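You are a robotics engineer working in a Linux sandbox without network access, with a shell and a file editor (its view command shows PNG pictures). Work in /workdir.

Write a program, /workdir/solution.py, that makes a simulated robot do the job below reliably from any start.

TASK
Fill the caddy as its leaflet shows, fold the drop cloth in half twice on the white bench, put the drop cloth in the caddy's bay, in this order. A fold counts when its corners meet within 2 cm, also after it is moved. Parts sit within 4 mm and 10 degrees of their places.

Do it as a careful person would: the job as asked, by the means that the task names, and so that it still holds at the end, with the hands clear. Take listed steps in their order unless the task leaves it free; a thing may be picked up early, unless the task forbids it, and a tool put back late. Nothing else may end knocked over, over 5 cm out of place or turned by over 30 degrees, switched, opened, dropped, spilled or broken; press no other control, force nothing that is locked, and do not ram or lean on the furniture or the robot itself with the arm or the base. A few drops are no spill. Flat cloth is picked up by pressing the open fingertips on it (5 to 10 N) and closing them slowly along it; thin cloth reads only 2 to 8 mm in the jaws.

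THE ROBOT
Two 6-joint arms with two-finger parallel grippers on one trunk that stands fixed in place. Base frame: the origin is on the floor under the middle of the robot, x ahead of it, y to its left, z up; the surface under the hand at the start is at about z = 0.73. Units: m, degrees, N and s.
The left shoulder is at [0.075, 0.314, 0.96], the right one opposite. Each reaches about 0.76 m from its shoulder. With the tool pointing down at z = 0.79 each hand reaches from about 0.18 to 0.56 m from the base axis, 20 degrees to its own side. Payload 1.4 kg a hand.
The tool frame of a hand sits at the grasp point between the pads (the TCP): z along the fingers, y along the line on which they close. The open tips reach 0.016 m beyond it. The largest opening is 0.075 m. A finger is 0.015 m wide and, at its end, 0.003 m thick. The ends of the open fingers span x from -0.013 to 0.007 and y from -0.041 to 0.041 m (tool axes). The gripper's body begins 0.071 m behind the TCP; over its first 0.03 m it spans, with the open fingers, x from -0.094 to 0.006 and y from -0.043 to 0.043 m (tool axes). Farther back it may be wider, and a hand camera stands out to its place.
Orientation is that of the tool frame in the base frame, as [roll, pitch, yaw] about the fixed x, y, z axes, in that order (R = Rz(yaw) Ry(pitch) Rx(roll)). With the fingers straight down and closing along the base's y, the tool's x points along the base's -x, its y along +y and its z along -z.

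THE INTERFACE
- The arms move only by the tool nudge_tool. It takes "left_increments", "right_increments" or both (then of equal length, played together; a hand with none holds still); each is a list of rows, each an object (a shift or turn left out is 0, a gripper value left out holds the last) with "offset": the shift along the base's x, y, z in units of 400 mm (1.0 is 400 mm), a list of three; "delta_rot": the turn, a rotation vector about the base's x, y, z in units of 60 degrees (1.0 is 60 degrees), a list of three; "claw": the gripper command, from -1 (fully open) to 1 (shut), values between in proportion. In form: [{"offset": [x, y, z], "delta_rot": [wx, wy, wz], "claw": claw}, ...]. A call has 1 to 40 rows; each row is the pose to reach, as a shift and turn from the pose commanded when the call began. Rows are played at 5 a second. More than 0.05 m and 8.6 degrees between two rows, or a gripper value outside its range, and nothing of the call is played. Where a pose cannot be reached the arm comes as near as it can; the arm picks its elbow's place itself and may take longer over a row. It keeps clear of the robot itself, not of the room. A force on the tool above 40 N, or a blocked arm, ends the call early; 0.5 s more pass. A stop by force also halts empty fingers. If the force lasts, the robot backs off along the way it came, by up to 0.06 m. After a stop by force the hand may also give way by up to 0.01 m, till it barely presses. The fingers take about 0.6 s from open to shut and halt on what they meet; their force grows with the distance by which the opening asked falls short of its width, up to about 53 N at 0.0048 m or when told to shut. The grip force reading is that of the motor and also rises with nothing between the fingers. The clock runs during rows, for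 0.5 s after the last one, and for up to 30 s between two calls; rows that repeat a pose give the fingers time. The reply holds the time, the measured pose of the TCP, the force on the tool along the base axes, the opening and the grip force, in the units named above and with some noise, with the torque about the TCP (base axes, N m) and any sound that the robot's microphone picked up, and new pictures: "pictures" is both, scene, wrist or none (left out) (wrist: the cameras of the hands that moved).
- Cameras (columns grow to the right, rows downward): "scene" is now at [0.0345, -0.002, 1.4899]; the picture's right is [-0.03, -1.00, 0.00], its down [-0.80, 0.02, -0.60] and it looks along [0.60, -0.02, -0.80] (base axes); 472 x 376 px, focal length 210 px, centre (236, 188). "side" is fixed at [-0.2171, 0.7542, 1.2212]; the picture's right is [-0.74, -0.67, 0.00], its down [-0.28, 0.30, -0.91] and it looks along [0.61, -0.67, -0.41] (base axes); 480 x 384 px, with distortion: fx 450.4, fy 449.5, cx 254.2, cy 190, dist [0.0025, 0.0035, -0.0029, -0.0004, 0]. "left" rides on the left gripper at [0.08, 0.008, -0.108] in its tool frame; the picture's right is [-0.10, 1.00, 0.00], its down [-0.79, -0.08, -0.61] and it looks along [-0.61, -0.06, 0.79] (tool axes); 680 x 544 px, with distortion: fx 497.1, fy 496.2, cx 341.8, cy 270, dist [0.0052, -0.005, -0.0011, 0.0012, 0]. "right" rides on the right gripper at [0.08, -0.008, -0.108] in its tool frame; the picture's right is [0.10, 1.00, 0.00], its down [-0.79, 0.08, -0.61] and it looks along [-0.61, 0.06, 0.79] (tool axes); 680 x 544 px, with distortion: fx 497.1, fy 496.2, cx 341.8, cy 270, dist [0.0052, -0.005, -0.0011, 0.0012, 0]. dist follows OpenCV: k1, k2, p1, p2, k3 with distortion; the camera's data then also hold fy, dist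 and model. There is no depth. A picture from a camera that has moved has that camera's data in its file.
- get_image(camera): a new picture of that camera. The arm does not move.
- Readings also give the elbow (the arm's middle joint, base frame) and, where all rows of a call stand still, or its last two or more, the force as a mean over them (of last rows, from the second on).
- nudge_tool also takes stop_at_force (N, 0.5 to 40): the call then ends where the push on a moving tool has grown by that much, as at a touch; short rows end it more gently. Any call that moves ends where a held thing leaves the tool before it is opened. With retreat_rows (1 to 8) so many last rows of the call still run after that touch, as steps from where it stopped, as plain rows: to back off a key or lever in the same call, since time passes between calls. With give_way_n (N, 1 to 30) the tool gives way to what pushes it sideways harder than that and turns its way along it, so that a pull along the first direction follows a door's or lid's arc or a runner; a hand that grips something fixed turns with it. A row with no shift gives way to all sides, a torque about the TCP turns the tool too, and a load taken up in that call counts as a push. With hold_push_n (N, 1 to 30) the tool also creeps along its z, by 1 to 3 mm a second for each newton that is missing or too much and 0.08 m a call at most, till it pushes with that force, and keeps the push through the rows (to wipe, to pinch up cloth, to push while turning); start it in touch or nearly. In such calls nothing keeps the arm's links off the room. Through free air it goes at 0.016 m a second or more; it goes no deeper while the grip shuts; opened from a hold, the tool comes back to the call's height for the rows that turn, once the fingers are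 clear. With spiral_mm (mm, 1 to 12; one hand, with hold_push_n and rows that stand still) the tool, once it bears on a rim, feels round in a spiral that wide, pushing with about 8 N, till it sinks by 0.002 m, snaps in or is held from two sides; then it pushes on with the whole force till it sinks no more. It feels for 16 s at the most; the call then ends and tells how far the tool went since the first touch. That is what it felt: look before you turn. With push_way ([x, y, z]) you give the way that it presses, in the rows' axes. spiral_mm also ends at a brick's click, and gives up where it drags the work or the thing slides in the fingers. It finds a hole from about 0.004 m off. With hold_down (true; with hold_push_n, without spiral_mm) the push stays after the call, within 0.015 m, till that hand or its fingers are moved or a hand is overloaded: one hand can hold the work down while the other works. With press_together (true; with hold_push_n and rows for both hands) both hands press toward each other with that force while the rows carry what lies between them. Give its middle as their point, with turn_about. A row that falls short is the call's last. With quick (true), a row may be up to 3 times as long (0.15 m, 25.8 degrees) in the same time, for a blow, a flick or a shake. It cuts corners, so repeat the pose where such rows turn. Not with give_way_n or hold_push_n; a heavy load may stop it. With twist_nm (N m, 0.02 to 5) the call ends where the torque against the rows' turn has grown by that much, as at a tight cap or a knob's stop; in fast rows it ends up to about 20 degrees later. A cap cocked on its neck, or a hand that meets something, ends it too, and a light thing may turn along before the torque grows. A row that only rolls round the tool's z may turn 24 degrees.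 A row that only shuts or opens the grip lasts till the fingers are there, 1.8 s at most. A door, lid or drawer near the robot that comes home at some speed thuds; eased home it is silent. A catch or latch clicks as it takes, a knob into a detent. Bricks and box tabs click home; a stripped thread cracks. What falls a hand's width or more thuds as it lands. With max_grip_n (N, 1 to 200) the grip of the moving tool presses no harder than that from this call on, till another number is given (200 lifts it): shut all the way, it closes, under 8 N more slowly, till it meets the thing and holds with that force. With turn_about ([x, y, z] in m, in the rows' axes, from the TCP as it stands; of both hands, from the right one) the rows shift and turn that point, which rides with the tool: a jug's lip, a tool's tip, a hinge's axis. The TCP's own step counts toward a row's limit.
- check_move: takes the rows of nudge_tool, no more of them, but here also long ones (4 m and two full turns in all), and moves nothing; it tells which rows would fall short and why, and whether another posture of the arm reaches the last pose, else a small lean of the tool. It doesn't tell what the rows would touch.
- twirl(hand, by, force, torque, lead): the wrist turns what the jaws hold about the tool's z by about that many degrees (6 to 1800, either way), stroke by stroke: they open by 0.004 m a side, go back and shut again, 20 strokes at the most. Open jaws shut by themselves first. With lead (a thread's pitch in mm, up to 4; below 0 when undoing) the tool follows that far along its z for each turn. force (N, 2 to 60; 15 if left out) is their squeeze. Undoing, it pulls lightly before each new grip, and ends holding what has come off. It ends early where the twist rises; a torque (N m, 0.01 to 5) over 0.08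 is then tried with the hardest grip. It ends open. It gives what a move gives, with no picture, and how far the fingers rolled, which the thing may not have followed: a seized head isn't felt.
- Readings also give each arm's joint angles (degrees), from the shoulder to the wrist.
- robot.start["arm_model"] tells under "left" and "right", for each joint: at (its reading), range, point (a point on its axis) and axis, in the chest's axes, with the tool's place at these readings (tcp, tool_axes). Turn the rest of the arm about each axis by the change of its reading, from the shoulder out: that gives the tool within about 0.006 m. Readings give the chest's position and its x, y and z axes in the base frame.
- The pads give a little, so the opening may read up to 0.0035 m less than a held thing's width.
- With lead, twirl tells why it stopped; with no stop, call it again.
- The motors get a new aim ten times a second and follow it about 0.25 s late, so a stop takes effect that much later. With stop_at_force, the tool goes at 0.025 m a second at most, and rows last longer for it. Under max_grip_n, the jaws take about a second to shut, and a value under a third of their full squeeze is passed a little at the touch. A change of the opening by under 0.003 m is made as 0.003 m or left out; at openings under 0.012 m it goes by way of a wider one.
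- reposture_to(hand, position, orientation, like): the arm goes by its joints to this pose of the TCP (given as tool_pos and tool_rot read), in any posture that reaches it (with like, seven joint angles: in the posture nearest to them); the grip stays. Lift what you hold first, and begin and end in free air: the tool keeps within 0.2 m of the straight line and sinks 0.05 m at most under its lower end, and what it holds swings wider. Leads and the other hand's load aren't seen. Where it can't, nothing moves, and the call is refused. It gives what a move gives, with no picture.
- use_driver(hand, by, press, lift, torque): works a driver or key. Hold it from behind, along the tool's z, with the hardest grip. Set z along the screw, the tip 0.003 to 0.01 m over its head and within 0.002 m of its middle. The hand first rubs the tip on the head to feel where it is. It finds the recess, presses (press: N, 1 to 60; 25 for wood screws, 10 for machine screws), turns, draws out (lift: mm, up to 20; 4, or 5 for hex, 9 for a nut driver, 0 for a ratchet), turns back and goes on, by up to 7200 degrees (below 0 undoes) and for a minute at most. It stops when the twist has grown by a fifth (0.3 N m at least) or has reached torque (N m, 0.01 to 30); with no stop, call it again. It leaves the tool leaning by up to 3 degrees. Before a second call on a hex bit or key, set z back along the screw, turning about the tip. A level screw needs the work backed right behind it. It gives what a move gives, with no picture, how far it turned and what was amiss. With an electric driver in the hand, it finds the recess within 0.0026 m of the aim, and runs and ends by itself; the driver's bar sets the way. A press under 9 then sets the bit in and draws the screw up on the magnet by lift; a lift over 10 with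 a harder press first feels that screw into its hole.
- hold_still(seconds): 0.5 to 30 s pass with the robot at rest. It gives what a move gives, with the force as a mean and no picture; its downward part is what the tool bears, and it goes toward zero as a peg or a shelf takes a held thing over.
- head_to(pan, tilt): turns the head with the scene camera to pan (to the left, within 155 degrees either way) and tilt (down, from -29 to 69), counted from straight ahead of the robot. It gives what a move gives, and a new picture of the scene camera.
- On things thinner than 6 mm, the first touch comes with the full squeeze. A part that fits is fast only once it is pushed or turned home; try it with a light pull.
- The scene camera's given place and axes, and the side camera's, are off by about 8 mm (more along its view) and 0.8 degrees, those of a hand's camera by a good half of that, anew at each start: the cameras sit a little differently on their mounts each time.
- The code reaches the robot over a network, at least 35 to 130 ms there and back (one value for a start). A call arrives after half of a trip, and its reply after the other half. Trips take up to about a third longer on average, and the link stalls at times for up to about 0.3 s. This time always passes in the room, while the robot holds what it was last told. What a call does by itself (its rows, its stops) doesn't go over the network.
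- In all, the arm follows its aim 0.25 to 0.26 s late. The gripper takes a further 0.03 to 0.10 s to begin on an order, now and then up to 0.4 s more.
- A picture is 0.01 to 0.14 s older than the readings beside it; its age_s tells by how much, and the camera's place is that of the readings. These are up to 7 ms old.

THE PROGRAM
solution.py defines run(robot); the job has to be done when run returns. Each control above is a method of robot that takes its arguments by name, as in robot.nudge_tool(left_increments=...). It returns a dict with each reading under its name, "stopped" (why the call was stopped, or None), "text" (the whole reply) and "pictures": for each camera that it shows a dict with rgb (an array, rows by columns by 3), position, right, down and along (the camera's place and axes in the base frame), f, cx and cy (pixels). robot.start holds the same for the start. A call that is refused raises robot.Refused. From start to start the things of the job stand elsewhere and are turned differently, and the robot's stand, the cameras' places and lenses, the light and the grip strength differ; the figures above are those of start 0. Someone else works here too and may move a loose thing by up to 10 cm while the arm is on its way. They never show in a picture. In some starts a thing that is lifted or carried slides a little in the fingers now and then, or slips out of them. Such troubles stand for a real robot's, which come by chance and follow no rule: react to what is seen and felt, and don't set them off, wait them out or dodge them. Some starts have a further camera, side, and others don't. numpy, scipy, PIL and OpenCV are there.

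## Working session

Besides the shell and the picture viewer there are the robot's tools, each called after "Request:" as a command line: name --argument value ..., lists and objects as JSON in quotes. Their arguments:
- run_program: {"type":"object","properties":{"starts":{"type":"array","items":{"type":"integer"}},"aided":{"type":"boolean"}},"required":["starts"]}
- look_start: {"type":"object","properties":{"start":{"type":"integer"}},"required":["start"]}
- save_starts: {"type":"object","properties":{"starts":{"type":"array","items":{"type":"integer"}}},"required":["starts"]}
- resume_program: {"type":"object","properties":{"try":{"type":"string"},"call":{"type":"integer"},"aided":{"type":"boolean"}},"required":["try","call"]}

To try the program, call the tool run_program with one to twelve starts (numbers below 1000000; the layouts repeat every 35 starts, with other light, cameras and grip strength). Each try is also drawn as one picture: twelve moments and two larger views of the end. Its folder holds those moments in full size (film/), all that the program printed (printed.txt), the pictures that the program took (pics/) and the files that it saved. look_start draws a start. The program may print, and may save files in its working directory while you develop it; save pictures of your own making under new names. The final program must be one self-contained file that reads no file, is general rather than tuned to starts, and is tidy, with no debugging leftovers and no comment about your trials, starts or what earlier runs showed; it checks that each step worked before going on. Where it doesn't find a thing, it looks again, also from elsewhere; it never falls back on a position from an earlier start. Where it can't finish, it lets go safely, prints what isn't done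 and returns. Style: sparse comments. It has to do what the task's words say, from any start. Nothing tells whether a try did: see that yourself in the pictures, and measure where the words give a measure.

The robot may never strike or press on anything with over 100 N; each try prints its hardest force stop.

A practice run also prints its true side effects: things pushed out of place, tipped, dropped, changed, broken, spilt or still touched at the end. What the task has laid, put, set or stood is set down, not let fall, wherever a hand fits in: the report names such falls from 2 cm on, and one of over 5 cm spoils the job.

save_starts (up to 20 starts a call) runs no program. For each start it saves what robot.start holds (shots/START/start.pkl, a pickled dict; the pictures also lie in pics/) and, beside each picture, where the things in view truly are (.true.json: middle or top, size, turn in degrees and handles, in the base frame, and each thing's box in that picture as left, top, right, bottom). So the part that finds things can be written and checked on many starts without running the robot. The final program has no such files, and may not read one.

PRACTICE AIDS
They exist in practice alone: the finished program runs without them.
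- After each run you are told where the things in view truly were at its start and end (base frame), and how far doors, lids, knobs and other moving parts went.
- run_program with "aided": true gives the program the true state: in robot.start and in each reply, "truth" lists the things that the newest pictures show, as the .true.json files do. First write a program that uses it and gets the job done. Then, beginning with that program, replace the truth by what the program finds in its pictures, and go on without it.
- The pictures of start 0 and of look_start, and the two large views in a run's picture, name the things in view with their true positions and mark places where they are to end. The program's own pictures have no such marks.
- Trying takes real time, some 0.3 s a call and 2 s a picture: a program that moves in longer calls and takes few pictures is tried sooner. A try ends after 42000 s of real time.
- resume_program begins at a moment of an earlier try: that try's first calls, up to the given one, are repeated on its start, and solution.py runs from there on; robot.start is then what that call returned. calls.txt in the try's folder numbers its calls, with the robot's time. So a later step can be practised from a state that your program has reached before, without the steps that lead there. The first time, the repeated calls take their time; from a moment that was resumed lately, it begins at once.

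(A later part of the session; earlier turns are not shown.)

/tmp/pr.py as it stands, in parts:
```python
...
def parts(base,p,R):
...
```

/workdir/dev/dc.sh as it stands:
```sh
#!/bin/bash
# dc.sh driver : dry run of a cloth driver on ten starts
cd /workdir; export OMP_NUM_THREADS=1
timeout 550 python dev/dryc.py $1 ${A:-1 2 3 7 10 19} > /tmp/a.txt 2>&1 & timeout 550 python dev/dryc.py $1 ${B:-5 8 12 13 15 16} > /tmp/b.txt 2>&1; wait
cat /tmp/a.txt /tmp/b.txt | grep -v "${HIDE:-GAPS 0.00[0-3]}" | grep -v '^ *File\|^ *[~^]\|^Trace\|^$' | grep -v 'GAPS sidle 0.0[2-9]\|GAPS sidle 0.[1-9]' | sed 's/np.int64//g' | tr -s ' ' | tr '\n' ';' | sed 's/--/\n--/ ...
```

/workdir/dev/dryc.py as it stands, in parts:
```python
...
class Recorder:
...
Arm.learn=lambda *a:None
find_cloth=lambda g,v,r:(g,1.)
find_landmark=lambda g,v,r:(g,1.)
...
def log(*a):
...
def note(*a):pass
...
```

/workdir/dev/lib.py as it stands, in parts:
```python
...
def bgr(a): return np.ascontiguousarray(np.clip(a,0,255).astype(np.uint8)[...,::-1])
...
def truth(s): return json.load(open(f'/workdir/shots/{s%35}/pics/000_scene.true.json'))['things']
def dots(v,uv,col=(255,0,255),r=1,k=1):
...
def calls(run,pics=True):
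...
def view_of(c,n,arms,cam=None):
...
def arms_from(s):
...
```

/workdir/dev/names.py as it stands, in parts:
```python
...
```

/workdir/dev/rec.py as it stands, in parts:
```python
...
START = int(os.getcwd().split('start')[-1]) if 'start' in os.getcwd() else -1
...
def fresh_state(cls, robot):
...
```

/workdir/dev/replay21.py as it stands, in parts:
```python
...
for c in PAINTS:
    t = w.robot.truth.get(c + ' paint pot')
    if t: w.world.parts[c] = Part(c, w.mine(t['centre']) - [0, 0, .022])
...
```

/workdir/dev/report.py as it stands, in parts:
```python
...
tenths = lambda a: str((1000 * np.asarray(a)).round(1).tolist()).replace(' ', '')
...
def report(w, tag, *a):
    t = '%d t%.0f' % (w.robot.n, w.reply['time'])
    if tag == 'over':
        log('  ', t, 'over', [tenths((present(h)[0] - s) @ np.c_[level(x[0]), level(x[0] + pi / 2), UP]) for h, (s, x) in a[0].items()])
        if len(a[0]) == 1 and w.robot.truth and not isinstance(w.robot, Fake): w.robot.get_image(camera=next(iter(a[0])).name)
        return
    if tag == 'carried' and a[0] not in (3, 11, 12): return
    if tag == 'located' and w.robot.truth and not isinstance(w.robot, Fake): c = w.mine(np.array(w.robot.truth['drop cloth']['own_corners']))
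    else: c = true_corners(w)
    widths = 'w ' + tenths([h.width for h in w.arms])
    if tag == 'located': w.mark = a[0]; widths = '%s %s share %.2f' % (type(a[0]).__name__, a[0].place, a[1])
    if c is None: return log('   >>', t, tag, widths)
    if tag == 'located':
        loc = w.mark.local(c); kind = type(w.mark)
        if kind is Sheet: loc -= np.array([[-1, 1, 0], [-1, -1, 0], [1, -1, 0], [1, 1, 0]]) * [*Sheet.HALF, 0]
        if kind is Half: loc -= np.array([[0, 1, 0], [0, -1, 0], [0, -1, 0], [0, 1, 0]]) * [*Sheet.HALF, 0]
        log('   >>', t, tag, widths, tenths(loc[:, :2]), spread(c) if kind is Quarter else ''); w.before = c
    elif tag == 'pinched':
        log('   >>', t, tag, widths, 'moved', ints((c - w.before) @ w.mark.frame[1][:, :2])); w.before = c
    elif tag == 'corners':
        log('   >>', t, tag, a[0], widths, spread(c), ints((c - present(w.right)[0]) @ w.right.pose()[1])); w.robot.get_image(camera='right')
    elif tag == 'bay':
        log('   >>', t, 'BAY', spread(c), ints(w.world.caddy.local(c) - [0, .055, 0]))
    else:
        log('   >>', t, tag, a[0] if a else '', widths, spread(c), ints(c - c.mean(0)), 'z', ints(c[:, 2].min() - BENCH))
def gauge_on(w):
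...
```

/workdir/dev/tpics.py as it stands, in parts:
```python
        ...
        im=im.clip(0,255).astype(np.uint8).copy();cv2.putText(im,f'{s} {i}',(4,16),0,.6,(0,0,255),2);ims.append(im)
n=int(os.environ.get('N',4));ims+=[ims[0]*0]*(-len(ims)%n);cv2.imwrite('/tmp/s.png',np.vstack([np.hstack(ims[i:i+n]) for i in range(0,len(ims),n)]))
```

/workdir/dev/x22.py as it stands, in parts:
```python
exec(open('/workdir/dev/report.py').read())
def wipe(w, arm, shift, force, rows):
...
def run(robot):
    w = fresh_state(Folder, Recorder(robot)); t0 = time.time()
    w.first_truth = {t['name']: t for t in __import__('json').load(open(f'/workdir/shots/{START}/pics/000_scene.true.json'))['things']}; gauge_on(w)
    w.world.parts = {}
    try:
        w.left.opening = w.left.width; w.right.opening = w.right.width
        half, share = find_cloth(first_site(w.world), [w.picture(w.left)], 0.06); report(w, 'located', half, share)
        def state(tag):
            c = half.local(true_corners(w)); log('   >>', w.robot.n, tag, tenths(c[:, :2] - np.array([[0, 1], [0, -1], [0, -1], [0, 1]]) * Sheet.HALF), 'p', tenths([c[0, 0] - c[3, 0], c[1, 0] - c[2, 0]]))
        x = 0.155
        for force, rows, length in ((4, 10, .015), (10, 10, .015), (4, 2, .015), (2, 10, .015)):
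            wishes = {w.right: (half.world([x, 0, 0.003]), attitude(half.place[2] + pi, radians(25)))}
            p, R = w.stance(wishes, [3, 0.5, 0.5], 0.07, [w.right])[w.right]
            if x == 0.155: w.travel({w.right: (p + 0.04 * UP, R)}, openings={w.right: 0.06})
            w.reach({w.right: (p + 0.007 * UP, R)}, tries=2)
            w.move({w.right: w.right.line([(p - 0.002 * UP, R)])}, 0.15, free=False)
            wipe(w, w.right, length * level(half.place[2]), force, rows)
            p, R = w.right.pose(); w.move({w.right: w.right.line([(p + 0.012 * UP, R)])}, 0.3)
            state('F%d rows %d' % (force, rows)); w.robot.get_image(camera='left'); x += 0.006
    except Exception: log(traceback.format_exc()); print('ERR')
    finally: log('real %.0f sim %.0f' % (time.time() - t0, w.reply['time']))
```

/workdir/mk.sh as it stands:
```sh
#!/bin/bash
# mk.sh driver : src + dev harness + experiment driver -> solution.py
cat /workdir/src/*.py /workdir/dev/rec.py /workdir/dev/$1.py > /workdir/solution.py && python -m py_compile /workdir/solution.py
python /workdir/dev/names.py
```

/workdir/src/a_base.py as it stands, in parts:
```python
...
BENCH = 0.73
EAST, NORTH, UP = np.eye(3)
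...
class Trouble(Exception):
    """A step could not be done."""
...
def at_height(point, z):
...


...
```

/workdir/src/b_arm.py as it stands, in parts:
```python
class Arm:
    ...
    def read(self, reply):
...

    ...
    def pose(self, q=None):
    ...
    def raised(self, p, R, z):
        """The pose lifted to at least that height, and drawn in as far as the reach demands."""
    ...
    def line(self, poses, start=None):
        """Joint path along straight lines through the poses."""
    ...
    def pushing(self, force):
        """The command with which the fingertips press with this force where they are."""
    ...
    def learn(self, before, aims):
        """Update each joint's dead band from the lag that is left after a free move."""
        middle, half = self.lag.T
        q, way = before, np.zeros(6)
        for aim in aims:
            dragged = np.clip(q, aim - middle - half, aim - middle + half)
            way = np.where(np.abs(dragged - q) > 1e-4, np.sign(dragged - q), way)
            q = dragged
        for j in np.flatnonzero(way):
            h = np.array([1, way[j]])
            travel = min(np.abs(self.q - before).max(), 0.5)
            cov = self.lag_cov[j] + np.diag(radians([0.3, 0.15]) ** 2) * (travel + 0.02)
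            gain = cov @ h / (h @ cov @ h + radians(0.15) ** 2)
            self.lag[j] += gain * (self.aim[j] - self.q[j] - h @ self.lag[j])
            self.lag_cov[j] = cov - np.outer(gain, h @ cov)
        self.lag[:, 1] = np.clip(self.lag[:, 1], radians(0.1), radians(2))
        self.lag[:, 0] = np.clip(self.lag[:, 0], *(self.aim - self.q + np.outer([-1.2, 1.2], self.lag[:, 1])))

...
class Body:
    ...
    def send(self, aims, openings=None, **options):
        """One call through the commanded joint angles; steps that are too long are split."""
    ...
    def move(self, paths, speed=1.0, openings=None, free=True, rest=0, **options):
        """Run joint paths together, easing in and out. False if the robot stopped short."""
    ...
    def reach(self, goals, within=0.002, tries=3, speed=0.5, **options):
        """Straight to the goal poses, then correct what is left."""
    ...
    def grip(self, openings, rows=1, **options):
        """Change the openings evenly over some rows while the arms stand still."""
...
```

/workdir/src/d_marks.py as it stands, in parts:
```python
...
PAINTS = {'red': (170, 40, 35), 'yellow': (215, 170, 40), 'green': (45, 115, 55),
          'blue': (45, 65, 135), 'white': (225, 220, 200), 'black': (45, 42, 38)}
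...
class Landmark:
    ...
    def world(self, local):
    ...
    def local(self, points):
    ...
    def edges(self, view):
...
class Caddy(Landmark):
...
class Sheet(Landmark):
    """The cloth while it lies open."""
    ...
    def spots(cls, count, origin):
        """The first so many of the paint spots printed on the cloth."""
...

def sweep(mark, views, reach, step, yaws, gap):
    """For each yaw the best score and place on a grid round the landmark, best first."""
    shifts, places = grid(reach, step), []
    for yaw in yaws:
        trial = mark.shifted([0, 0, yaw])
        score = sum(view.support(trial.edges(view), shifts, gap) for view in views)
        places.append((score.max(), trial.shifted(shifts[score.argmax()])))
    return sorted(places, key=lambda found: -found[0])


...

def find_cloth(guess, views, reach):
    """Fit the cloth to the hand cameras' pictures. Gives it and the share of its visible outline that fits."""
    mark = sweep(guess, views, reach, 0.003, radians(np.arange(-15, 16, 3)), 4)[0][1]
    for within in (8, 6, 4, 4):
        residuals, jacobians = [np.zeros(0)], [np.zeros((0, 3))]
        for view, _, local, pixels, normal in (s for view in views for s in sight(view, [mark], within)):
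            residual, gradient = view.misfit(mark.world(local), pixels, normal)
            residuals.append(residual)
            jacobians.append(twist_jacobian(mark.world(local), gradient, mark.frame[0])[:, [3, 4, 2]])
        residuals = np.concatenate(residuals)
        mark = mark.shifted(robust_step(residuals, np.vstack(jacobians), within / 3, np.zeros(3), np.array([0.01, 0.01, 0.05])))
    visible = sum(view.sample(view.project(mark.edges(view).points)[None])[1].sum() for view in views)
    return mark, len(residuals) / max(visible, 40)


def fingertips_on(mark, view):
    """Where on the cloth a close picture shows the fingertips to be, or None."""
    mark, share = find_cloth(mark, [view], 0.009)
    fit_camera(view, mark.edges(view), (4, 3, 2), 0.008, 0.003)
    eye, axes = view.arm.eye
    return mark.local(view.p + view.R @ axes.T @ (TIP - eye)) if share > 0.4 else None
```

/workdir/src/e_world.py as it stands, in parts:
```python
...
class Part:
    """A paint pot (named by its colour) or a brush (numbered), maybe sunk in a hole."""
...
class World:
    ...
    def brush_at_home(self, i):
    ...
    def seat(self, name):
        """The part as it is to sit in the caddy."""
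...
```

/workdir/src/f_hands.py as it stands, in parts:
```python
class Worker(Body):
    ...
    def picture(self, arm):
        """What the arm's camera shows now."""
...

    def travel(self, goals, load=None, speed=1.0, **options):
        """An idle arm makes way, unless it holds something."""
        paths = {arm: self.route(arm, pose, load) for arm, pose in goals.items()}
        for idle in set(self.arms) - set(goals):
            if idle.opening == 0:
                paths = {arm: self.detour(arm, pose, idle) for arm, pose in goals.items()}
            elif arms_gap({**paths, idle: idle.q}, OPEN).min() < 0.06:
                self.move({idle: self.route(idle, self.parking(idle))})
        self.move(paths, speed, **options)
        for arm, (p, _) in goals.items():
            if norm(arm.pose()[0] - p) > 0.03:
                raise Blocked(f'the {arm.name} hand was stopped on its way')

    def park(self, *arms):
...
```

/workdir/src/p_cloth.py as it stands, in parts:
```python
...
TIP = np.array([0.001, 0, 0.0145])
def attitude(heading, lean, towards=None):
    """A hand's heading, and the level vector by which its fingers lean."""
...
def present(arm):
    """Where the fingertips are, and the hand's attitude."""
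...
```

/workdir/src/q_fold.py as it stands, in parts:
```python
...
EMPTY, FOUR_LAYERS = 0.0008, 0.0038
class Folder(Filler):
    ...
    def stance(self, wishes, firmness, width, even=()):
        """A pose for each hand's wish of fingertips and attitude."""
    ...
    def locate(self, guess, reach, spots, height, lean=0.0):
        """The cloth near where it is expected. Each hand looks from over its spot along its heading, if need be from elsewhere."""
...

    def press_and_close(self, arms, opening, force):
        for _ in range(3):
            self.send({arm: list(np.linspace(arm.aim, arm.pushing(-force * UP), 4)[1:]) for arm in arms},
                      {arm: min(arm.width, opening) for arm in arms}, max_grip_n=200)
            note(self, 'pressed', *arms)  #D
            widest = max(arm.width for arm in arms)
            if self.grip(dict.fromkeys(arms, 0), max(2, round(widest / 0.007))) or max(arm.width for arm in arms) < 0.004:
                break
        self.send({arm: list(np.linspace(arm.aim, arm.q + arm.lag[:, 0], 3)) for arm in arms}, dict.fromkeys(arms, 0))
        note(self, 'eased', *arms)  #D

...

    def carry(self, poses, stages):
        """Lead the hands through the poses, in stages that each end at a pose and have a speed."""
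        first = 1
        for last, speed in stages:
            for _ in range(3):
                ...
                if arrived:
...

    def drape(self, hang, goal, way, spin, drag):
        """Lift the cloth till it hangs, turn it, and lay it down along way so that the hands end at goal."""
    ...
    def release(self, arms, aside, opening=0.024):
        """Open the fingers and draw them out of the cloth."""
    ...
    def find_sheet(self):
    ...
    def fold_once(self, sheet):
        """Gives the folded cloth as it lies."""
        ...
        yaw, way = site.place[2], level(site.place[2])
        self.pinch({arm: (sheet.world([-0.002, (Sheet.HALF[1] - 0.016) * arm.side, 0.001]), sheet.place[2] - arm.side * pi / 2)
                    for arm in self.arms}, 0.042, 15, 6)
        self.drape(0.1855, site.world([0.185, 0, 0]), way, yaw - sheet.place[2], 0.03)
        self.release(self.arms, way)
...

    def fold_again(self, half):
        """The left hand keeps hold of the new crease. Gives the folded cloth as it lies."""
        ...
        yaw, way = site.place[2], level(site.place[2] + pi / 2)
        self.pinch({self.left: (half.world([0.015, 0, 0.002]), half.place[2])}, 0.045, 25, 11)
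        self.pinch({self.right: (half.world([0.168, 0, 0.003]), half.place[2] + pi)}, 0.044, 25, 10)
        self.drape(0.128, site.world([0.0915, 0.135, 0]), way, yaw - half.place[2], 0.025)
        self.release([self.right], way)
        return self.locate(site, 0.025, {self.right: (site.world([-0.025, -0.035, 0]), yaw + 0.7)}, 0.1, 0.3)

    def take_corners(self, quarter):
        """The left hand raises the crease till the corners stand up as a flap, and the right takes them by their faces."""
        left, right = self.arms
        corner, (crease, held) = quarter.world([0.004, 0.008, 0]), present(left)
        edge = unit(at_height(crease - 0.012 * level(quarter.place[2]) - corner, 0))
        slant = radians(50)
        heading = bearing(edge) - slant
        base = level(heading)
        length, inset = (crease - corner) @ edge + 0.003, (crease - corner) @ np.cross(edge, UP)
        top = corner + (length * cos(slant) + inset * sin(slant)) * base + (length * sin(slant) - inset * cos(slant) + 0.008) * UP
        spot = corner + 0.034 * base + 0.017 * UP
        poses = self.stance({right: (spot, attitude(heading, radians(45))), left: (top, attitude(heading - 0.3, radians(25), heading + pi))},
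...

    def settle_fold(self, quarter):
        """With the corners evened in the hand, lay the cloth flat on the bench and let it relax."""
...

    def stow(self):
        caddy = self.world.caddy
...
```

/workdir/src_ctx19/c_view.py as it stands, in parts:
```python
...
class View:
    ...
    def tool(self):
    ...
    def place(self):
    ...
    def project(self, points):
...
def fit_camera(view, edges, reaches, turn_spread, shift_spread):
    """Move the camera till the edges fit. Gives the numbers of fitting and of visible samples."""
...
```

```bash
cd /workdir
cp -r src src_ctx21
python - <<'E'
import re
p='/workdir/src/q_fold.py';s=open(p).read()
a=s.index("    def press_and_close(");b=s.index("    def carry(")
new='''    def bear_down(self, arms, force, **options):
        return self.send({arm: list(np.linspace(arm.aim, arm.pushing(-force * UP), 4)[1:]) for arm in arms}, max_grip_n=200, **options)

    def lower_fingers(self, poses, force):
        self.reach({arm: arm.raised(p, R, p[2] + 0.007) for arm, (p, R) in poses.items()}, 0.001, speed=0.25)
        self.move({arm: arm.line([(p - 0.004 * UP, R)]) for arm, (p, R) in poses.items()}, 0.15, free=False)
        self.bear_down(poses, force, pictures='wrist')

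    def lift_fingers(self, poses):
        self.send({arm: list(np.linspace(arm.aim, arm.q + arm.lag[:, 0], 3)) for arm in poses})
        self.move({arm: arm.line([arm.raised(p, R, p[2] + 0.008)]) for arm, (p, R) in poses.items()}, 0.25, rest=1)

    def set_fingers(self, mark, spots, lean, force):
        """Press the open fingertips on the cloth, again and again till each hand's picture shows them on its spot."""
        wishes = {arm: (mark.world(spot), attitude(mark.place[2] + heading, radians(lean))) for arm, (spot, heading, _) in spots.items()}
        poses = self.stance(wishes, [3, 0.5, 0.5], 0.04, list(wishes))
        for arm, (p, R) in poses.items():
            self.travel({arm: arm.raised(p, R, p[2] + 0.04)}, stay=True, openings={arm: spots[arm][2]})
        self.reach({arm: arm.raised(p, R, p[2] + 0.016) for arm, (p, R) in poses.items()}, tries=1)
        astray = dict(poses)
        for attempt in range(6):
            if attempt:
                self.lift_fingers(astray)
            self.lower_fingers(astray, force)
            for arm, (p, R) in list(astray.items()):
                seen = fingertips_on(mark, self.picture(arm))
                error = at_height(mark.world(seen) - wishes[arm][0], 0) if seen is not None else 0 * UP
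                report(self, 'set', arm, mark, seen, spots[arm][0])  #D
                astray[arm] = poses[arm] = p - (error if attempt < 2 else 0.7 * error), R
                if abs(error @ R[:, 1]) < 0.0008 + 0.0002 * attempt and norm(error) < 0.005:
                    poses[arm] = p, R
                    del astray[arm]
            if not astray:
                break
        return poses

    def pinch(self, poses, force):
        """Close the pressing fingertips along the cloth and lift it a little."""
        for _ in range(3):
            widest = max(arm.width for arm in poses)
            if self.grip(dict.fromkeys(poses, 0), max(2, round(widest / 0.007))) or max(arm.width for arm in poses) < 0.004:
                break
            self.bear_down(poses, force, openings={arm: arm.width for arm in poses})
        note(self, 'closed', *poses)  #D
        self.lift_fingers(poses)
        report(self, 'pinched')  #D
        if min(arm.width for arm in poses) < EMPTY:
            raise Trouble('the fingers get no hold of the cloth')

'''
s=s[:a]+new+s[b:]
a=s.index("        self.pinch({arm: (sheet.world(");b=s.index("        self.drape(0.1855")
s=s[:a]+'''        spots = {arm: ((0, (Sheet.HALF[1] - 0.018) * arm.side, 0.001), -arm.side * pi / 2, 0.042) for arm in self.arms}
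        self.pinch(self.set_fingers(sheet, spots, 15, 6), 6)
'''+s[b:]
a=s.index("        self.pinch({self.left: (half.world(");b=s.index("        self.drape(0.128")
s=s[:a]+'''        left, right = self.arms
        poses = self.set_fingers(half, {left: ((0.021, -0.001, 0.002), 0, VARY['b']), right: ((0.178, -0.0005, 0.003), pi, 0.044)}, 25, 9)
        self.lift_fingers({left: poses[left]})
        self.grip({right: 0.044 - VARY['lead']}, 3)
        report(self, 'led')  #D
        self.lower_fingers({left: poses[left]}, 9)
        report(self, 'set', left, half, fingertips_on(half, self.picture(left)), (0.021, -0.001, 0.002))  #D
        self.pinch(poses, 9)
'''+s[b:]
s=s.replace('''        self.release([self.right], way)
        return self.locate(site, 0.025''','''        self.release([right], way)
        self.rest_crease()
        return self.locate(site, 0.025''')
a=s.index("    def settle_fold(");b=s.index("    def stow(")
s=s[:a]+s[b:]
s=s.replace('''    def take_corners(''','''    def rest_crease(self):
        """Let the folded cloth lie by itself for a moment, and take its crease again."""
        left, (p, R) = self.left, self.left.pose()
        self.grip({left: 0.04}, 3)
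        self.move({left: left.line([(p + 0.012 * UP, R)])}, 0.25, rest=6)
        report(self, 'bench')  #D
        self.reach({left: (p - 0.002 * UP, R)}, tries=2, speed=0.25)
        self.grip({left: 0}, 5)
        report(self, 'again')  #D

    def take_corners(''')
open(p,'w').write(s)
p='/workdir/src/f_hands.py';s=open(p).read()
s=s.replace('''speed=1.0, **options):
        """An idle arm makes way, unless it holds something."""''','''speed=1.0, stay=False, **options):
        """An idle arm makes way, unless it holds something or is to stay."""''').replace("if idle.opening == 0:","if stay or idle.opening == 0:")
open(p,'w').write(s)
p='/workdir/src/b_arm.py';s=open(p).read()
s=s.replace('''        q, way = before, np.zeros(6)
        for aim in aims:''','''        if np.abs(self.aim - self.q - middle).max() > radians(5):
            return
        q, way = before, np.zeros(6)
        for aim in aims:''')
open(p,'w').write(s)
p='/workdir/dev/report.py';s=open(p).read()
s=s.replace("    if tag == 'carried' and","""    if tag == 'set':
        h, mark, seen, spot = a
        return log('   >>', t, 'set', h.name[0], 'seen', None if seen is None else tenths(seen - spot), 'read', tenths(mark.local(present(h)[0]) - spot), 'F %.0f w %.1f' % (h.force[2], 1000 * h.width))
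    if tag in ('led', 'bench', 'again', 'pinched') and w.robot.truth and not isinstance(w.robot, Fake): w.robot.get_image(camera='left')
    if tag == 'carried' and""").replace("elif tag == 'pinched':","elif tag in ('pinched', 'led'):")
open(p,'w').write(s)
E
cat > dev/x21.py <<'E'
exec(open('/workdir/dev/report.py').read())
STARTS = [1, 2, 3, 5, 7, 8, 10, 12, 13, 15, 16, 19]
def run(robot):
    global VARY
    k = STARTS.index(START); VARY = dict(b=(.038, .041, .044)[k % 3], lead=(.012, .022)[k // 3 % 2]); log('   >>', VARY)
    w = fresh_state(Folder, Recorder(robot)); w.first_truth = dict(w.robot.truth); gauge_on(w); t0 = time.time()
    w.world.parts = {('seat', name): w.world.seat(name) for name in Caddy.HOLES} | {i: w.world.brush_at_home(i) for i in range(3)}
    for c in PAINTS:
        t = w.robot.truth.get(c + ' paint pot')
        if t and not isinstance(robot, Fake): w.world.parts[c] = Part(c, w.mine(t['centre']) - [0, 0, .022])
    if isinstance(robot, Fake): w.world.parts = {name: w.world.seat(name) for name in Caddy.HOLES}
    try:
        quarter = w.fold_again(w.fold_once(w.find_sheet()))
        if isinstance(robot, Fake): w.take_corners(quarter); w.stow(); w.park(*w.arms)
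    except Exception: log(traceback.format_exc()); print('ERR')
    finally: log('real %.0f sim %.0f' % (time.time() - t0, w.reply['time']))
E
sed -i 's/^find_landmark=lambda.*/&\nfingertips_on=lambda m,v:None/' dev/dryc.py
./mk.sh x21; time dev/dc.sh x21
```

```text
UNDEFINED {('run', 'VARY'), ('fold_again', 'VARY')}

-- 1; SITE 0.340 -0.045 -7 cost 0.96; cost 0.65;real 11 sim 162;
-- 2; SITE 0.355 -0.015 -15 cost 0.62; 0.009 ((7), (11)) 10/21 -19/27 -27/31 -37/19; cost 1.46;real 14 sim 166;
-- 3; SITE 0.340 0.000 -15 cost 0.65; 0.004 ((7), (12)) 0/3 -1/10 2/12 12/13 | -2/6 -28/18 -23/25 -15/56; cost 0.73;real 31 sim 167;
-- 7; SITE 0.340 0.000 -15 cost 0.84; cost 0.78;real 13 sim 165;
-- 10; SITE 0.340 -0.030 -15 cost 0.76; cost 0.91;real 14 sim 168;
-- 19; SITE 0.340 -0.030 -15 cost 0.62; cost 0.83;real 12 sim 165;
-- 5; SITE 0.355 -0.030 -15 cost 0.62; cost 0.79;real 18 sim 164;
-- 8; SITE 0.340 -0.045 -7 cost 0.96; 0.004 -4/14 0/2 -2/3 -15/21; cost 0.99;real 14 sim 167;
-- 12; SITE 0.340 -0.045 -7 cost 0.96; cost 0.82;real 10 sim 165;
-- 13; SITE 0.340 0.045 -7 cost 1.00; cost 0.74;real 13 sim 173;
-- 15; SITE 0.340 0.000 -15 cost 0.77; cost 0.38;real 14 sim 163;
-- 16; SITE 0.340 -0.045 -7 cost 0.96; sidle 0.012 back 0.24; cost 0.81;real 14 sim 166;
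real	1m36.018s
user	2m55.878s
sys	0m1.741s
```

```bash
cd /workdir && cat > /tmp/findA.py <<'E'
exec(open('/workdir/dev/lib.py').read())
for run in sorted(glob.glob('/workdir/runs/0[012]*_start5'))[8:]:
    try:C=calls(os.path.basename(run))
    except Exception as e: continue
    last=None;out=[]
    for i,(n,k,r) in enumerate(C[:45]):
        if 'left_tool_pos' in r:last=r
        for cam in ('left','right'):
            if cam in (r.get('pictures') or {}) and last[cam+'_tool_pos'][2]<.775 and last[cam+'_width']>.025: out.append((i,cam,round(last[cam+'_tool_pos'][0],2),round(last[cam+'_tool_pos'][1],2)))
    print(os.path.basename(run),out[:6])
E
python /tmp/findA.py
```

```text
018_start5 [(5, 'left', 0.44, 0.26), (5, 'right', 0.45, -0.01), (26, 'right', 0.46, -0.04)]
019_start5 [(5, 'left', 0.44, 0.26), (5, 'right', 0.44, -0.01), (26, 'right', 0.46, -0.03), (27, 'right', 0.45, -0.03), (36, 'left', 0.35, 0.11), (37, 'left', 0.35, 0.11)]
020_start5 [(5, 'left', 0.44, 0.26), (5, 'right', 0.44, -0.01), (6, 'right', 0.44, -0.0), (27, 'right', 0.45, -0.04), (36, 'left', 0.37, 0.08)]
021_start5 [(5, 'left', 0.44, 0.26), (5, 'right', 0.45, -0.0), (6, 'right', 0.44, -0.01), (7, 'right', 0.44, -0.0), (26, 'right', 0.29, 0.11), (27, 'right', 0.29, 0.1)]
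022_start5 [(5, 'left', 0.44, 0.26), (5, 'right', 0.45, -0.01), (6, 'left', 0.45, 0.26), (6, 'right', 0.44, -0.01), (25, 'right', 0.29, 0.09), (26, 'right', 0.29, 0.09)]
023_start5 [(5, 'left', 0.44, 0.26), (5, 'right', 0.44, -0.01), (26, 'left', 0.29, -0.04), (27, 'left', 0.29, -0.04), (39, 'right', 0.46, -0.04)]
024_start5 [(5, 'left', 0.45, 0.26), (5, 'right', 0.45, -0.0), (6, 'left', 0.45, 0.26), (6, 'right', 0.44, -0.01), (7, 'left', 0.44, 0.26), (7, 'right', 0.44, -0.01)]
025_start5 [(5, 'left', 0.44, 0.26), (5, 'right', 0.45, -0.01), (6, 'right', 0.44, -0.0), (26, 'left', 0.34, 0.12), (27, 'left', 0.34, 0.12), (28, 'left', 0.34, 0.12)]
026_start5 [(5, 'left', 0.44, 0.26), (5, 'right', 0.44, -0.01), (6, 'right', 0.44, -0.01), (7, 'right', 0.44, -0.01), (31, 'left', 0.34, 0.12)]
027_start5 [(5, 'left', 0.44, 0.26), (5, 'right', 0.45, -0.0), (6, 'right', 0.45, -0.0), (7, 'right', 0.44, -0.01), (33, 'left', 0.35, 0.12), (34, 'left', 0.35, 0.12)]
028_start5 [(5, 'left', 0.44, 0.26), (5, 'right', 0.44, -0.01), (6, 'left', 0.45, 0.26), (32, 'left', 0.34, 0.12)]
029_start5 []
```

```bash
cd /workdir && cat > /tmp/tA.py <<'E'
exec(open('/workdir/dev/lib.py').read())
ims=[]
for run in sorted(glob.glob('/workdir/runs/02[45]_start*')):
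    s=int(run.split('start')[1]);C=calls(os.path.basename(run));arms,w=arms_from(s);o=[]
    for cam in('left','right'):
        if cam not in (C[5][2].get('pictures') or {}):continue
        v=view_of(C,5,arms,cam);rd=w.sheet.local(present(arms[cam])[0]);t=time.time()
        m,share=find_cloth(w.sheet,[v],.009);seen=fingertips_on(w.sheet,v)
        o.append('%s share %.2f read %s seen %s w %.0f'%(cam,share,(1000*rd).round(1),None if seen is None else (1000*seen).round(1),1000*arms[cam].width))
        if len(ims)<6 and s in(5,13,3):
            im=bgr(v.image);dots(im,v.project(m.edges(v).points),r=1.2);ims.append(cv2.resize(im,None,fx=.8,fy=.8))
    print(os.path.basename(run),*o)
cv2.imwrite('/tmp/s.png',np.vstack([np.hstack(ims[i:i+2]) for i in (0,2)]))
E
OMP_NUM_THREADS=1 python /tmp/tA.py
```

```text
024_start1 left share 1.00 read [  1.8 131.1   9.6] seen [  0.8 129.7   9.9] w 42 right share 0.79 read [  -0.9 -131.7    7.5] seen [  -1.1 -130.6    8.7] w 42
024_start12 left share 0.76 read [  3.4 132.   10.5] seen [  4.1 129.8  11. ] w 42 right share 0.89 read [  -1.3 -130.8    8.1] seen [  -1.7 -130.8    9.1] w 42
024_start13 left share 0.45 read [ -1.4 131.6   6.4] seen [ -4.2 128.4   6.6] w 42 right share 0.67 read [  -0.2 -132.     8.5] seen [   0.1 -130.7   10.6] w 42
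024_start15 left share 0.95 read [  1.8 131.2   9. ] seen [  1.2 129.    9.2] w 42 right share 0.76 read [   0.4 -130.6    8.7] seen [   0.1 -128.9    9.6] w 42
024_start16 left share 0.72 read [ -1.3 131.5   7.4] seen [ -4.3 133.2   7.3] w 42 right share 0.72 read [   2.3 -131.3   10.3] seen [  -4.4 -128.2   10.4] w 42
024_start2 left share 0.95 read [ -1.4 132.9   7.8] seen [ -2.  132.3   8. ] w 42 right share 0.84 read [  -0.8 -130.8    8.6] seen [  -2.4 -130.    10.3] w 42
024_start3 left share 0.77 read [  0.1 133.8   4.9] seen [ -2.1 131.4   5. ] w 42 right share 0.74 read [  -1.9 -131.9    6.3] seen [  -1.9 -131.2    8. ] w 42
024_start5 left share 0.97 read [  1.1 131.8   9.6] seen [ -1.3 131.2   8.9] w 42 right share 0.70 read [   2.4 -130.     7.9] seen [   3.9 -128.1    9. ] w 42
024_start7 left share 0.42 read [  0.7 131.3   8.3] seen [  1.2 126.9   8.6] w 42 right share 0.80 read [   0.6 -130.6    8.9] seen [  -1.5 -131.8    8.2] w 42
024_start8 left share 0.92 read [ -0.1 131.8   9.2] seen [ -0.6 129.5   8.9] w 42 right share 0.85 read [   2.8 -130.5   10.5] seen [   3.3 -130.1   10.7] w 42
025_start1 left share 1.00 read [  1.2 130.5   9.4] seen [  0.8 129.5   9.6] w 42 right share 0.72 read [  -1.9 -132.3    7. ] seen [  -1.4 -130.7    8.6] w 42
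025_start12 left share 0.96 read [ -0.7 133.4   9.1] seen [ -0.6 131.7   8.7] w 42 right share 0.83 read [  -1.4 -130.7    7.4] seen [  -0.9 -131.     8.6] w 42
025_start13 left share 0.60 read [  1.5 130.7   8.1] seen [ -1.3 127.1   8.8] w 42 right share 0.82 read [   1.9 -129.9   10.6] seen [   2.1 -129.1   11.9] w 42
025_start15 left share 0.95 read [  1.3 130.9   8.3] seen [  0.5 128.9   8.1] w 42 right share 0.75 read [   1.5 -130.8    9.3] seen [   1.4 -129.3   10. ] w 42
025_start16 left share 0.80 read [ -0.8 130.2   7. ] seen [ -3.4 131.3   7. ] w 42 right share 0.67 read [   1.2 -131.1    9.4] seen [  -5.7 -128.4   10.2] w 42
025_start2 left share 0.86 read [  3.2 129.6   9.3] seen [  2.1 129.5   9. ] w 42 right share 0.89 read [   0.3 -130.7    9.4] seen [  -1.3 -129.9   10.8] w 42
025_start3 left share 0.84 read [  1.9 133.1   8.7] seen [ -0.6 132.1   7.5] w 42 right share 0.74 read [  -1.8 -132.7    5.6] seen [  -1.9 -131.9    7.4] w 42
025_start5 left share 0.96 read [  0.2 131.5   9.1] seen [ -1.7 131.    8.6] w 42 right share 0.72 read [   2.6 -130.9    8.2] seen [   4.2 -128.4    9.6] w 42
025_start7 left share 0.42 read [  0.  131.6   7.2] seen [  1.  125.8   7.7] w 42 right share 0.84 read [  -0.5 -130.6    8.5] seen [  -3.  -132.3    7.9] w 42
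025_start8 left share 0.85 read [  0.3 131.8   7.7] seen [ -0.1 130.    7.7] w 42 right share 0.88 read [   1.2 -131.9    8.6] seen [   1.5 -131.5    8.7] w 42
```

View /tmp/s.png

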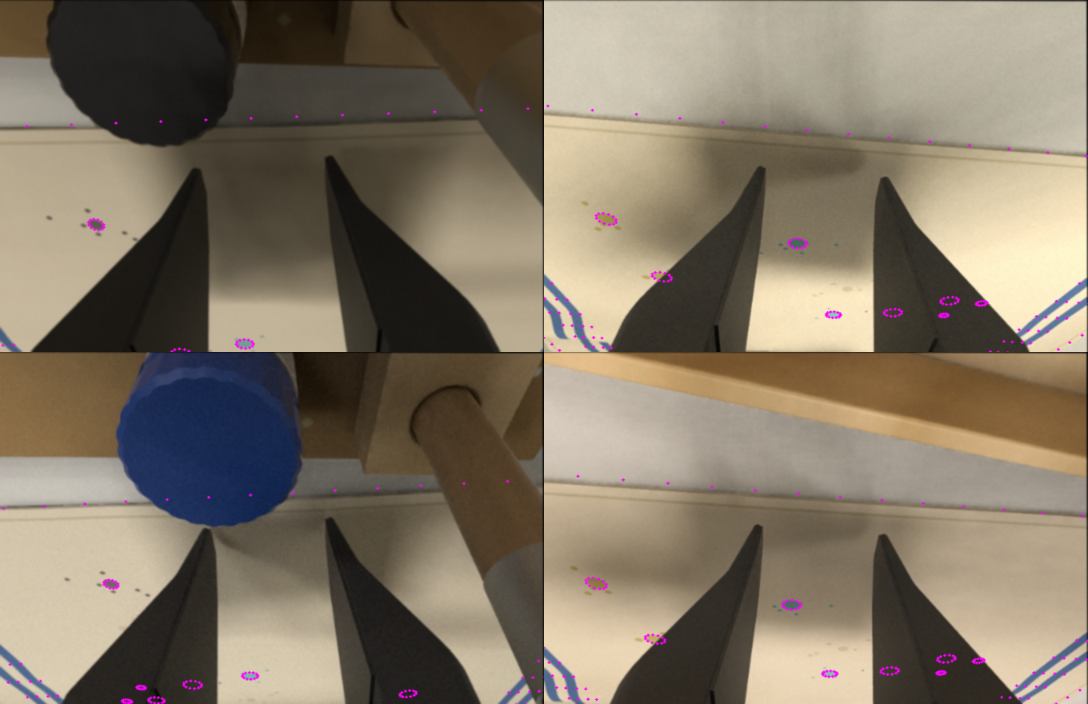

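```bash
cd /workdir && cat > /tmp/tA.py <<'E'
exec(open('/workdir/dev/lib.py').read())
ims=[]
def tips2(mark,view,reaches):
    view=copy(view)
    mark, share = find_cloth(mark, [view], 0.009)
    f=fit_camera(view, mark.edges(view), reaches, 0.008, 0.003)
    eye, axes = view.arm.eye
    return mark.local(view.p + view.R @ axes.T @ (TIP - eye)),f,mark,view
for run in sorted(glob.glob('/workdir/runs/025_start*')):
    s=int(run.split('start')[1]);C=calls(os.path.basename(run));arms,w=arms_from(s);o=[]
    for cam in('left','right'):
        if cam not in (C[5][2].get('pictures') or {}):continue
        v=view_of(C,5,arms,cam);rd=w.sheet.local(present(arms[cam])[0]);t=time.time();o.append('| '+cam[0]+' read %s'%(1000*rd).round(1))
        for reaches in((4,3,2),(14,10,6,4,3,2)):
            seen,f,m,v2=tips2(w.sheet,v,reaches);o.append('%s %d/%d'%((1000*seen).round(1),*f))
        if s in(7,13,16):
            im=bgr(v.image);dots(im,v2.project(m.edges(v2).points),r=1.2);ims.append(cv2.resize(im,None,fx=.8,fy=.8))
    print(s,*o)
cv2.imwrite('/tmp/s.png',np.vstack([np.hstack(ims[i:i+2]) for i in (0,2,4)]))
E
OMP_NUM_THREADS=1 python /tmp/tA.py
```

```text
1 | l read [  1.2 130.5   9.4] [  0.8 129.5   9.6] 47/68 [  0.8 129.6   9.7] 47/68 | r read [  -1.9 -132.3    7. ] [  -1.4 -130.7    8.6] 48/72 [  -1.5 -130.8    8.6] 47/72
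12 | l read [ -0.7 133.4   9.1] [ -0.6 131.7   8.7] 32/52 [ -0.5 131.7   8.8] 33/52 | r read [  -1.4 -130.7    7.4] [  -0.9 -131.     8.6] 52/73 [  -0.9 -131.1    8.6] 52/73
13 | l read [  1.5 130.7   8.1] [ -1.3 127.1   8.8] 25/37 [ -1.3 127.1   8.8] 25/37 | r read [   1.9 -129.9   10.6] [   2.1 -129.1   11.9] 59/93 [   2.  -129.2   11.9] 56/94
15 | l read [  1.3 130.9   8.3] [  0.5 128.9   8.1] 35/55 [  0.5 128.9   8.1] 34/55 | r read [   1.5 -130.8    9.3] [   1.4 -129.3   10. ] 42/66 [   1.4 -129.3   10. ] 41/66
16 | l read [ -0.8 130.2   7. ] [ -3.4 131.3   7. ] 27/39 [ -3.4 131.3   7. ] 26/40 | r read [   1.2 -131.1    9.4] [  -5.7 -128.4   10.2] 46/86 [  -5.7 -128.3   10.1] 42/86
2 | l read [  3.2 129.6   9.3] [  2.1 129.5   9. ] 41/71 [  1.9 129.3   8.9] 43/72 | r read [   0.3 -130.7    9.4] [  -1.3 -129.9   10.8] 50/80 [  -1.3 -129.9   10.8] 52/80
3 | l read [  1.9 133.1   8.7] [ -0.6 132.1   7.5] 32/54 [ -0.5 132.1   7.5] 32/54 | r read [  -1.8 -132.7    5.6] [  -1.9 -131.9    7.4] 51/76 [  -1.9 -132.     7.4] 50/76
5 | l read [  0.2 131.5   9.1] [ -1.7 131.    8.6] 44/70 [ -1.7 131.1   8.6] 43/70 | r read [   2.6 -130.9    8.2] [   4.2 -128.4    9.6] 52/89 [   4.1 -128.5    9.7] 54/89
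7 | l read [  0.  131.6   7.2] [  1.  125.8   7.7] 15/36 [  1.  125.8   7.7] 15/36 | r read [  -0.5 -130.6    8.5] [  -3.  -132.3    7.9] 49/87 [  -2.5 -131.8    7.8] 49/86
8 | l read [  0.3 131.8   7.7] [ -0.1 130.    7.7] 39/61 [ -0.  130.2   7.8] 37/61 | r read [   1.2 -131.9    8.6] [   1.5 -131.5    8.7] 52/80 [   1.5 -131.5    8.7] 52/80
```

View /tmp/s.png

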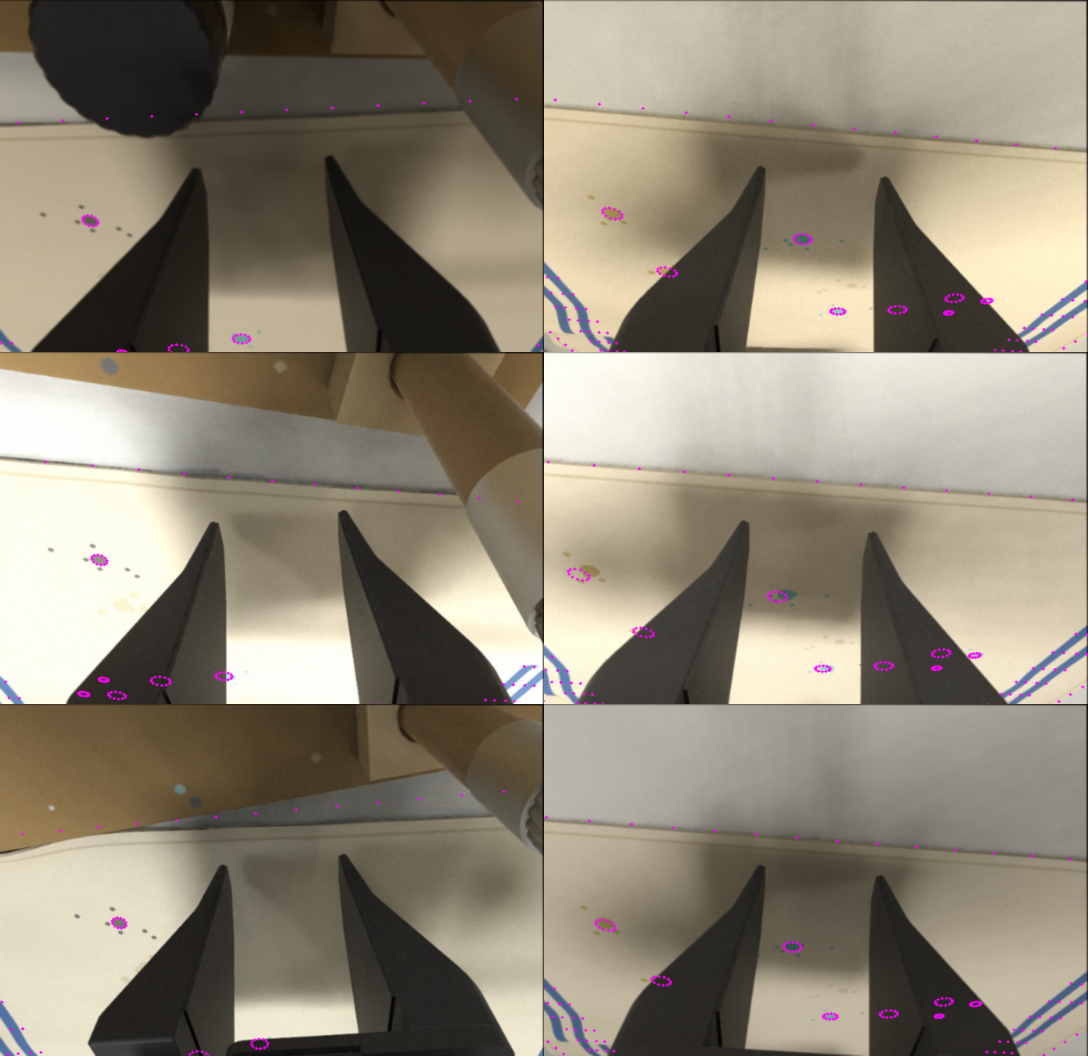

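```bash
cd /workdir && python - <<'E'
p='/workdir/src/d_marks.py';s=open(p).read()
a=s.index("def fingertips_on(")
s=s[:a]+'''def fingertips_on(mark, view, height):
    """Where on the cloth the fingertips press, at that height over the bench, as their camera shows it; or None."""
    p, R = view.tool()
    tip = p + R @ TIP
    view.p = view.p + (BENCH + height + 0.0055 * abs(R[2, 0]) - tip[2]) * UP
    patch, share = find_cloth(Patch(mark, view, tip), [view], 0.01, 0.0015, np.arange(-3, 3.1, 1.5))
    fit_camera(view, patch.edges(view), (4, 3, 2), 0.005, 0.001)
    eye, axes = view.arm.eye
    return patch.local(view.p + view.R @ axes.T @ (TIP - eye)) if share > 0.4 else None
'''
s=s.replace('''def find_cloth(guess, views, reach):''','''def find_cloth(guess, views, reach, step=0.003, yaws=range(-15, 16, 3)):''').replace("sweep(guess, views, reach, 0.003, radians(np.arange(-15, 16, 3)), 4)","sweep(guess, views, reach, step, radians(yaws), 4)")
s=s.replace('''def sweep(mark''','''class Patch(Landmark):
    """What a landmark shows near a point."""

    def __init__(self, mark, view, centre):
        super().__init__(mark.place)
        edges = mark.shape(mark.local(view.p))
        self.near = edges[norm(edges.points - mark.local(centre), axis=1) < 0.13]

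    def shape(self, eye):
        return self.near


def sweep(mark''')
open(p,'w').write(s)
p='/workdir/src/q_fold.py';s=open(p).read()
s=s.replace("fingertips_on(mark, self.picture(arm))","fingertips_on(mark, self.picture(arm), spots[arm][0][2])").replace("fingertips_on(half, self.picture(left))","fingertips_on(half, self.picture(left), 0.002)")
open(p,'w').write(s)
E
sed -i 's/^fingertips_on=lambda m,v:None/fingertips_on=lambda *a:None/; s/^find_cloth=lambda g,v,r:/find_cloth=lambda g,*a:/' dev/dryc.py
cat > /tmp/tA.py <<'E'
exec(open('/workdir/dev/lib.py').read())
ims=[];_fc=fit_camera
def fit_camera(v,e,*a):
    global last;r=_fc(v,e,*a);last=e,r;return r
for run in sorted(glob.glob('/workdir/runs/02[45]_start*')):
    s=int(run.split('start')[1]);C=calls(os.path.basename(run));arms,w=arms_from(s);o=[]
    for cam in('left','right'):
        if cam not in (C[5][2].get('pictures') or {}):continue
        v=view_of(C,5,arms,cam);rd=w.sheet.local(present(arms[cam])[0]);t=time.time();o.append('| '+cam[0]+' read %s'%(1000*rd).round(1))
        seen=fingertips_on(w.sheet,v,rd[2]-.0014+(.001 if cam=='right' else 0));o.append('%s %d/%d %.2fs'%(None if seen is None else (1000*seen).round(1),*last[1],time.time()-t))
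        if s in(7,13,16) and '025' in run:
            im=bgr(v.image);dots(im,v.project(last[0].points),r=1.2);ims.append(cv2.resize(im[60:330],None,fx=.8,fy=.8))
    print(s,*o)
cv2.imwrite('/tmp/s.png',np.vstack([np.hstack(ims[i:i+2]) for i in (0,2,4)]))
E
OMP_NUM_THREADS=1 python /tmp/tA.py
```

```text
1 | l read [  1.8 131.1   9.6] [  0.6 129.8  10. ] 20/34 0.02s | r read [  -0.9 -131.7    7.5] [  -2.2 -130.9    8.4] 19/36 0.02s
12 | l read [  3.4 132.   10.5] [  3.7 131.3  11. ] 17/32 0.02s | r read [  -1.3 -130.8    8.1] [  -2.9 -132.4    9.6] 24/37 0.02s
13 | l read [ -1.4 131.6   6.4] [ -5.7 130.1   5.7] 14/27 0.02s | r read [  -0.2 -132.     8.5] [   1.5 -130.2   10.1] 18/39 0.02s
15 | l read [  1.8 131.2   9. ] [  0.8 129.    9.2] 17/33 0.02s | r read [   0.4 -130.6    8.7] [  -0.7 -131.4   10.8] 23/36 0.03s
16 | l read [ -1.3 131.5   7.4] [ -4.2 132.5   7.4] 16/27 0.03s | r read [   2.3 -131.3   10.3] [   1.1 -128.3   12.2] 20/36 0.03s
2 | l read [ -1.4 132.9   7.8] [ -2.  132.4   8.2] 19/32 0.02s | r read [  -0.8 -130.8    8.6] [  -2.9 -129.9    9.7] 24/38 0.02s
3 | l read [  0.1 133.8   4.9] [ -2.5 133.2   5. ] 18/32 0.02s | r read [  -1.9 -131.9    6.3] [  -2.1 -131.6    8.2] 23/38 0.02s
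5 | l read [  1.1 131.8   9.6] [ -0.3 132.4  10. ] 23/33 0.02s | r read [   2.4 -130.     7.9] [   4.3 -128.9    9.5] 22/38 0.02s
7 | l read [  0.7 131.3   8.3] [ -0.8 129.4   7. ] 13/30 0.02s | r read [   0.6 -130.6    8.9] [  -1.6 -133.5    9.9] 28/38 0.02s
8 | l read [ -0.1 131.8   9.2] [ -0.6 130.    9.4] 17/32 0.02s | r read [   2.8 -130.5   10.5] [   2.3 -132.3   11.7] 26/37 0.02s
1 | l read [  1.2 130.5   9.4] [  0.5 129.5   9.6] 22/35 0.02s | r read [  -1.9 -132.3    7. ] [  -1.8 -130.6    8.3] 22/36 0.02s
12 | l read [ -0.7 133.4   9.1] [ -0.4 132.5   9.6] 20/31 0.02s | r read [  -1.4 -130.7    7.4] [  -1.4 -131.     8.4] 22/37 0.02s
13 | l read [  1.5 130.7   8.1] [ -2.2 126.1   7.8] 20/34 0.02s | r read [   1.9 -129.9   10.6] [   2.2 -129.9   12.2] 22/40 0.02s
15 | l read [  1.3 130.9   8.3] [  0.5 129.2   8.4] 18/34 0.03s | r read [   1.5 -130.8    9.3] [   0.5 -131.7   11.4] 24/36 0.03s
16 | l read [ -0.8 130.2   7. ] [ -3.7 131.2   7.1] 15/27 0.03s | r read [   1.2 -131.1    9.4] [  -0.1 -127.9   11.3] 20/36 0.03s
2 | l read [  3.2 129.6   9.3] [  2.4 130.    9.5] 21/35 0.03s | r read [   0.3 -130.7    9.4] [  -2.2 -131.    10.8] 25/37 0.02s
3 | l read [  1.9 133.1   8.7] [ -0.1 133.1   8.8] 17/32 0.02s | r read [  -1.8 -132.7    5.6] [  -2.1 -132.3    7.4] 23/38 0.03s
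5 | l read [  0.2 131.5   9.1] [ -1.1 132.    9.5] 21/34 0.03s | r read [   2.6 -130.9    8.2] [   4.4 -129.    10. ] 21/38 0.03s
7 | l read [  0.  131.6   7.2] [ -1.7 129.7   6. ] 14/30 0.02s | r read [  -0.5 -130.6    8.5] [  -3.  -133.6    9.4] 28/38 0.02s
8 | l read [  0.3 131.8   7.7] [ -0.6 130.1   7.8] 17/32 0.03s | r read [   1.2 -131.9    8.6] [   0.4 -133.6    9.8] 25/37 0.03s
```

View /tmp/s.png

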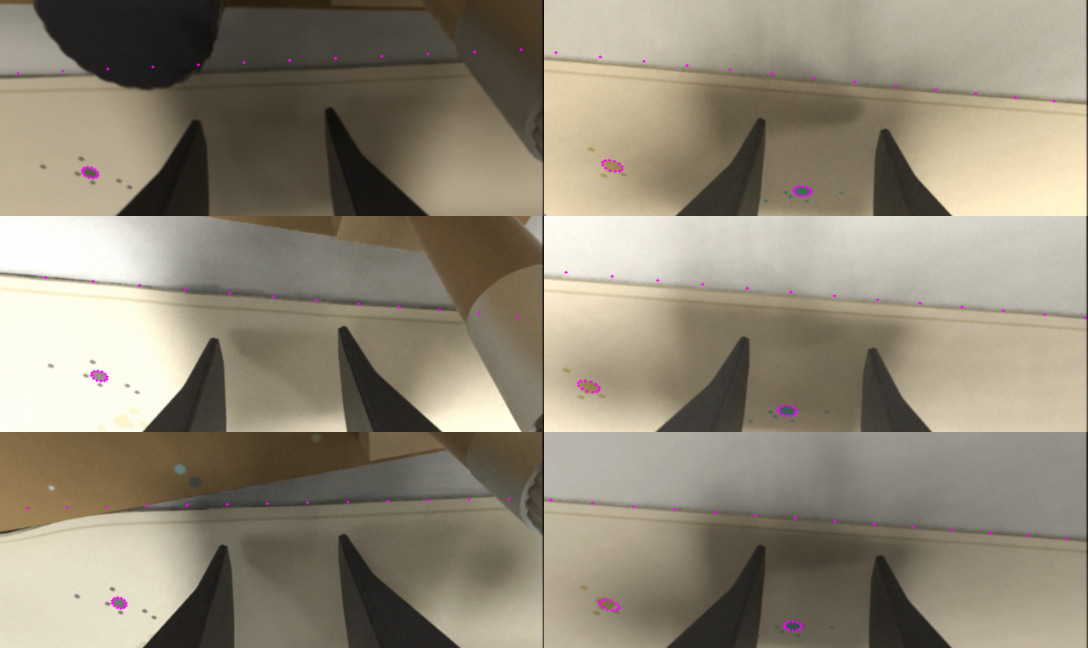

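```bash
cd /workdir && ./mk.sh x21; A="5" B="13" dev/dc.sh x21
```

```text
UNDEFINED {('run', 'VARY'), ('fold_again', 'VARY')}

-- 5; SITE 0.355 -0.030 -15 cost 0.62; cost 0.79;real 17 sim 164;
-- 13; SITE 0.340 0.045 -7 cost 1.00; cost 0.74;real 13 sim 173;
```

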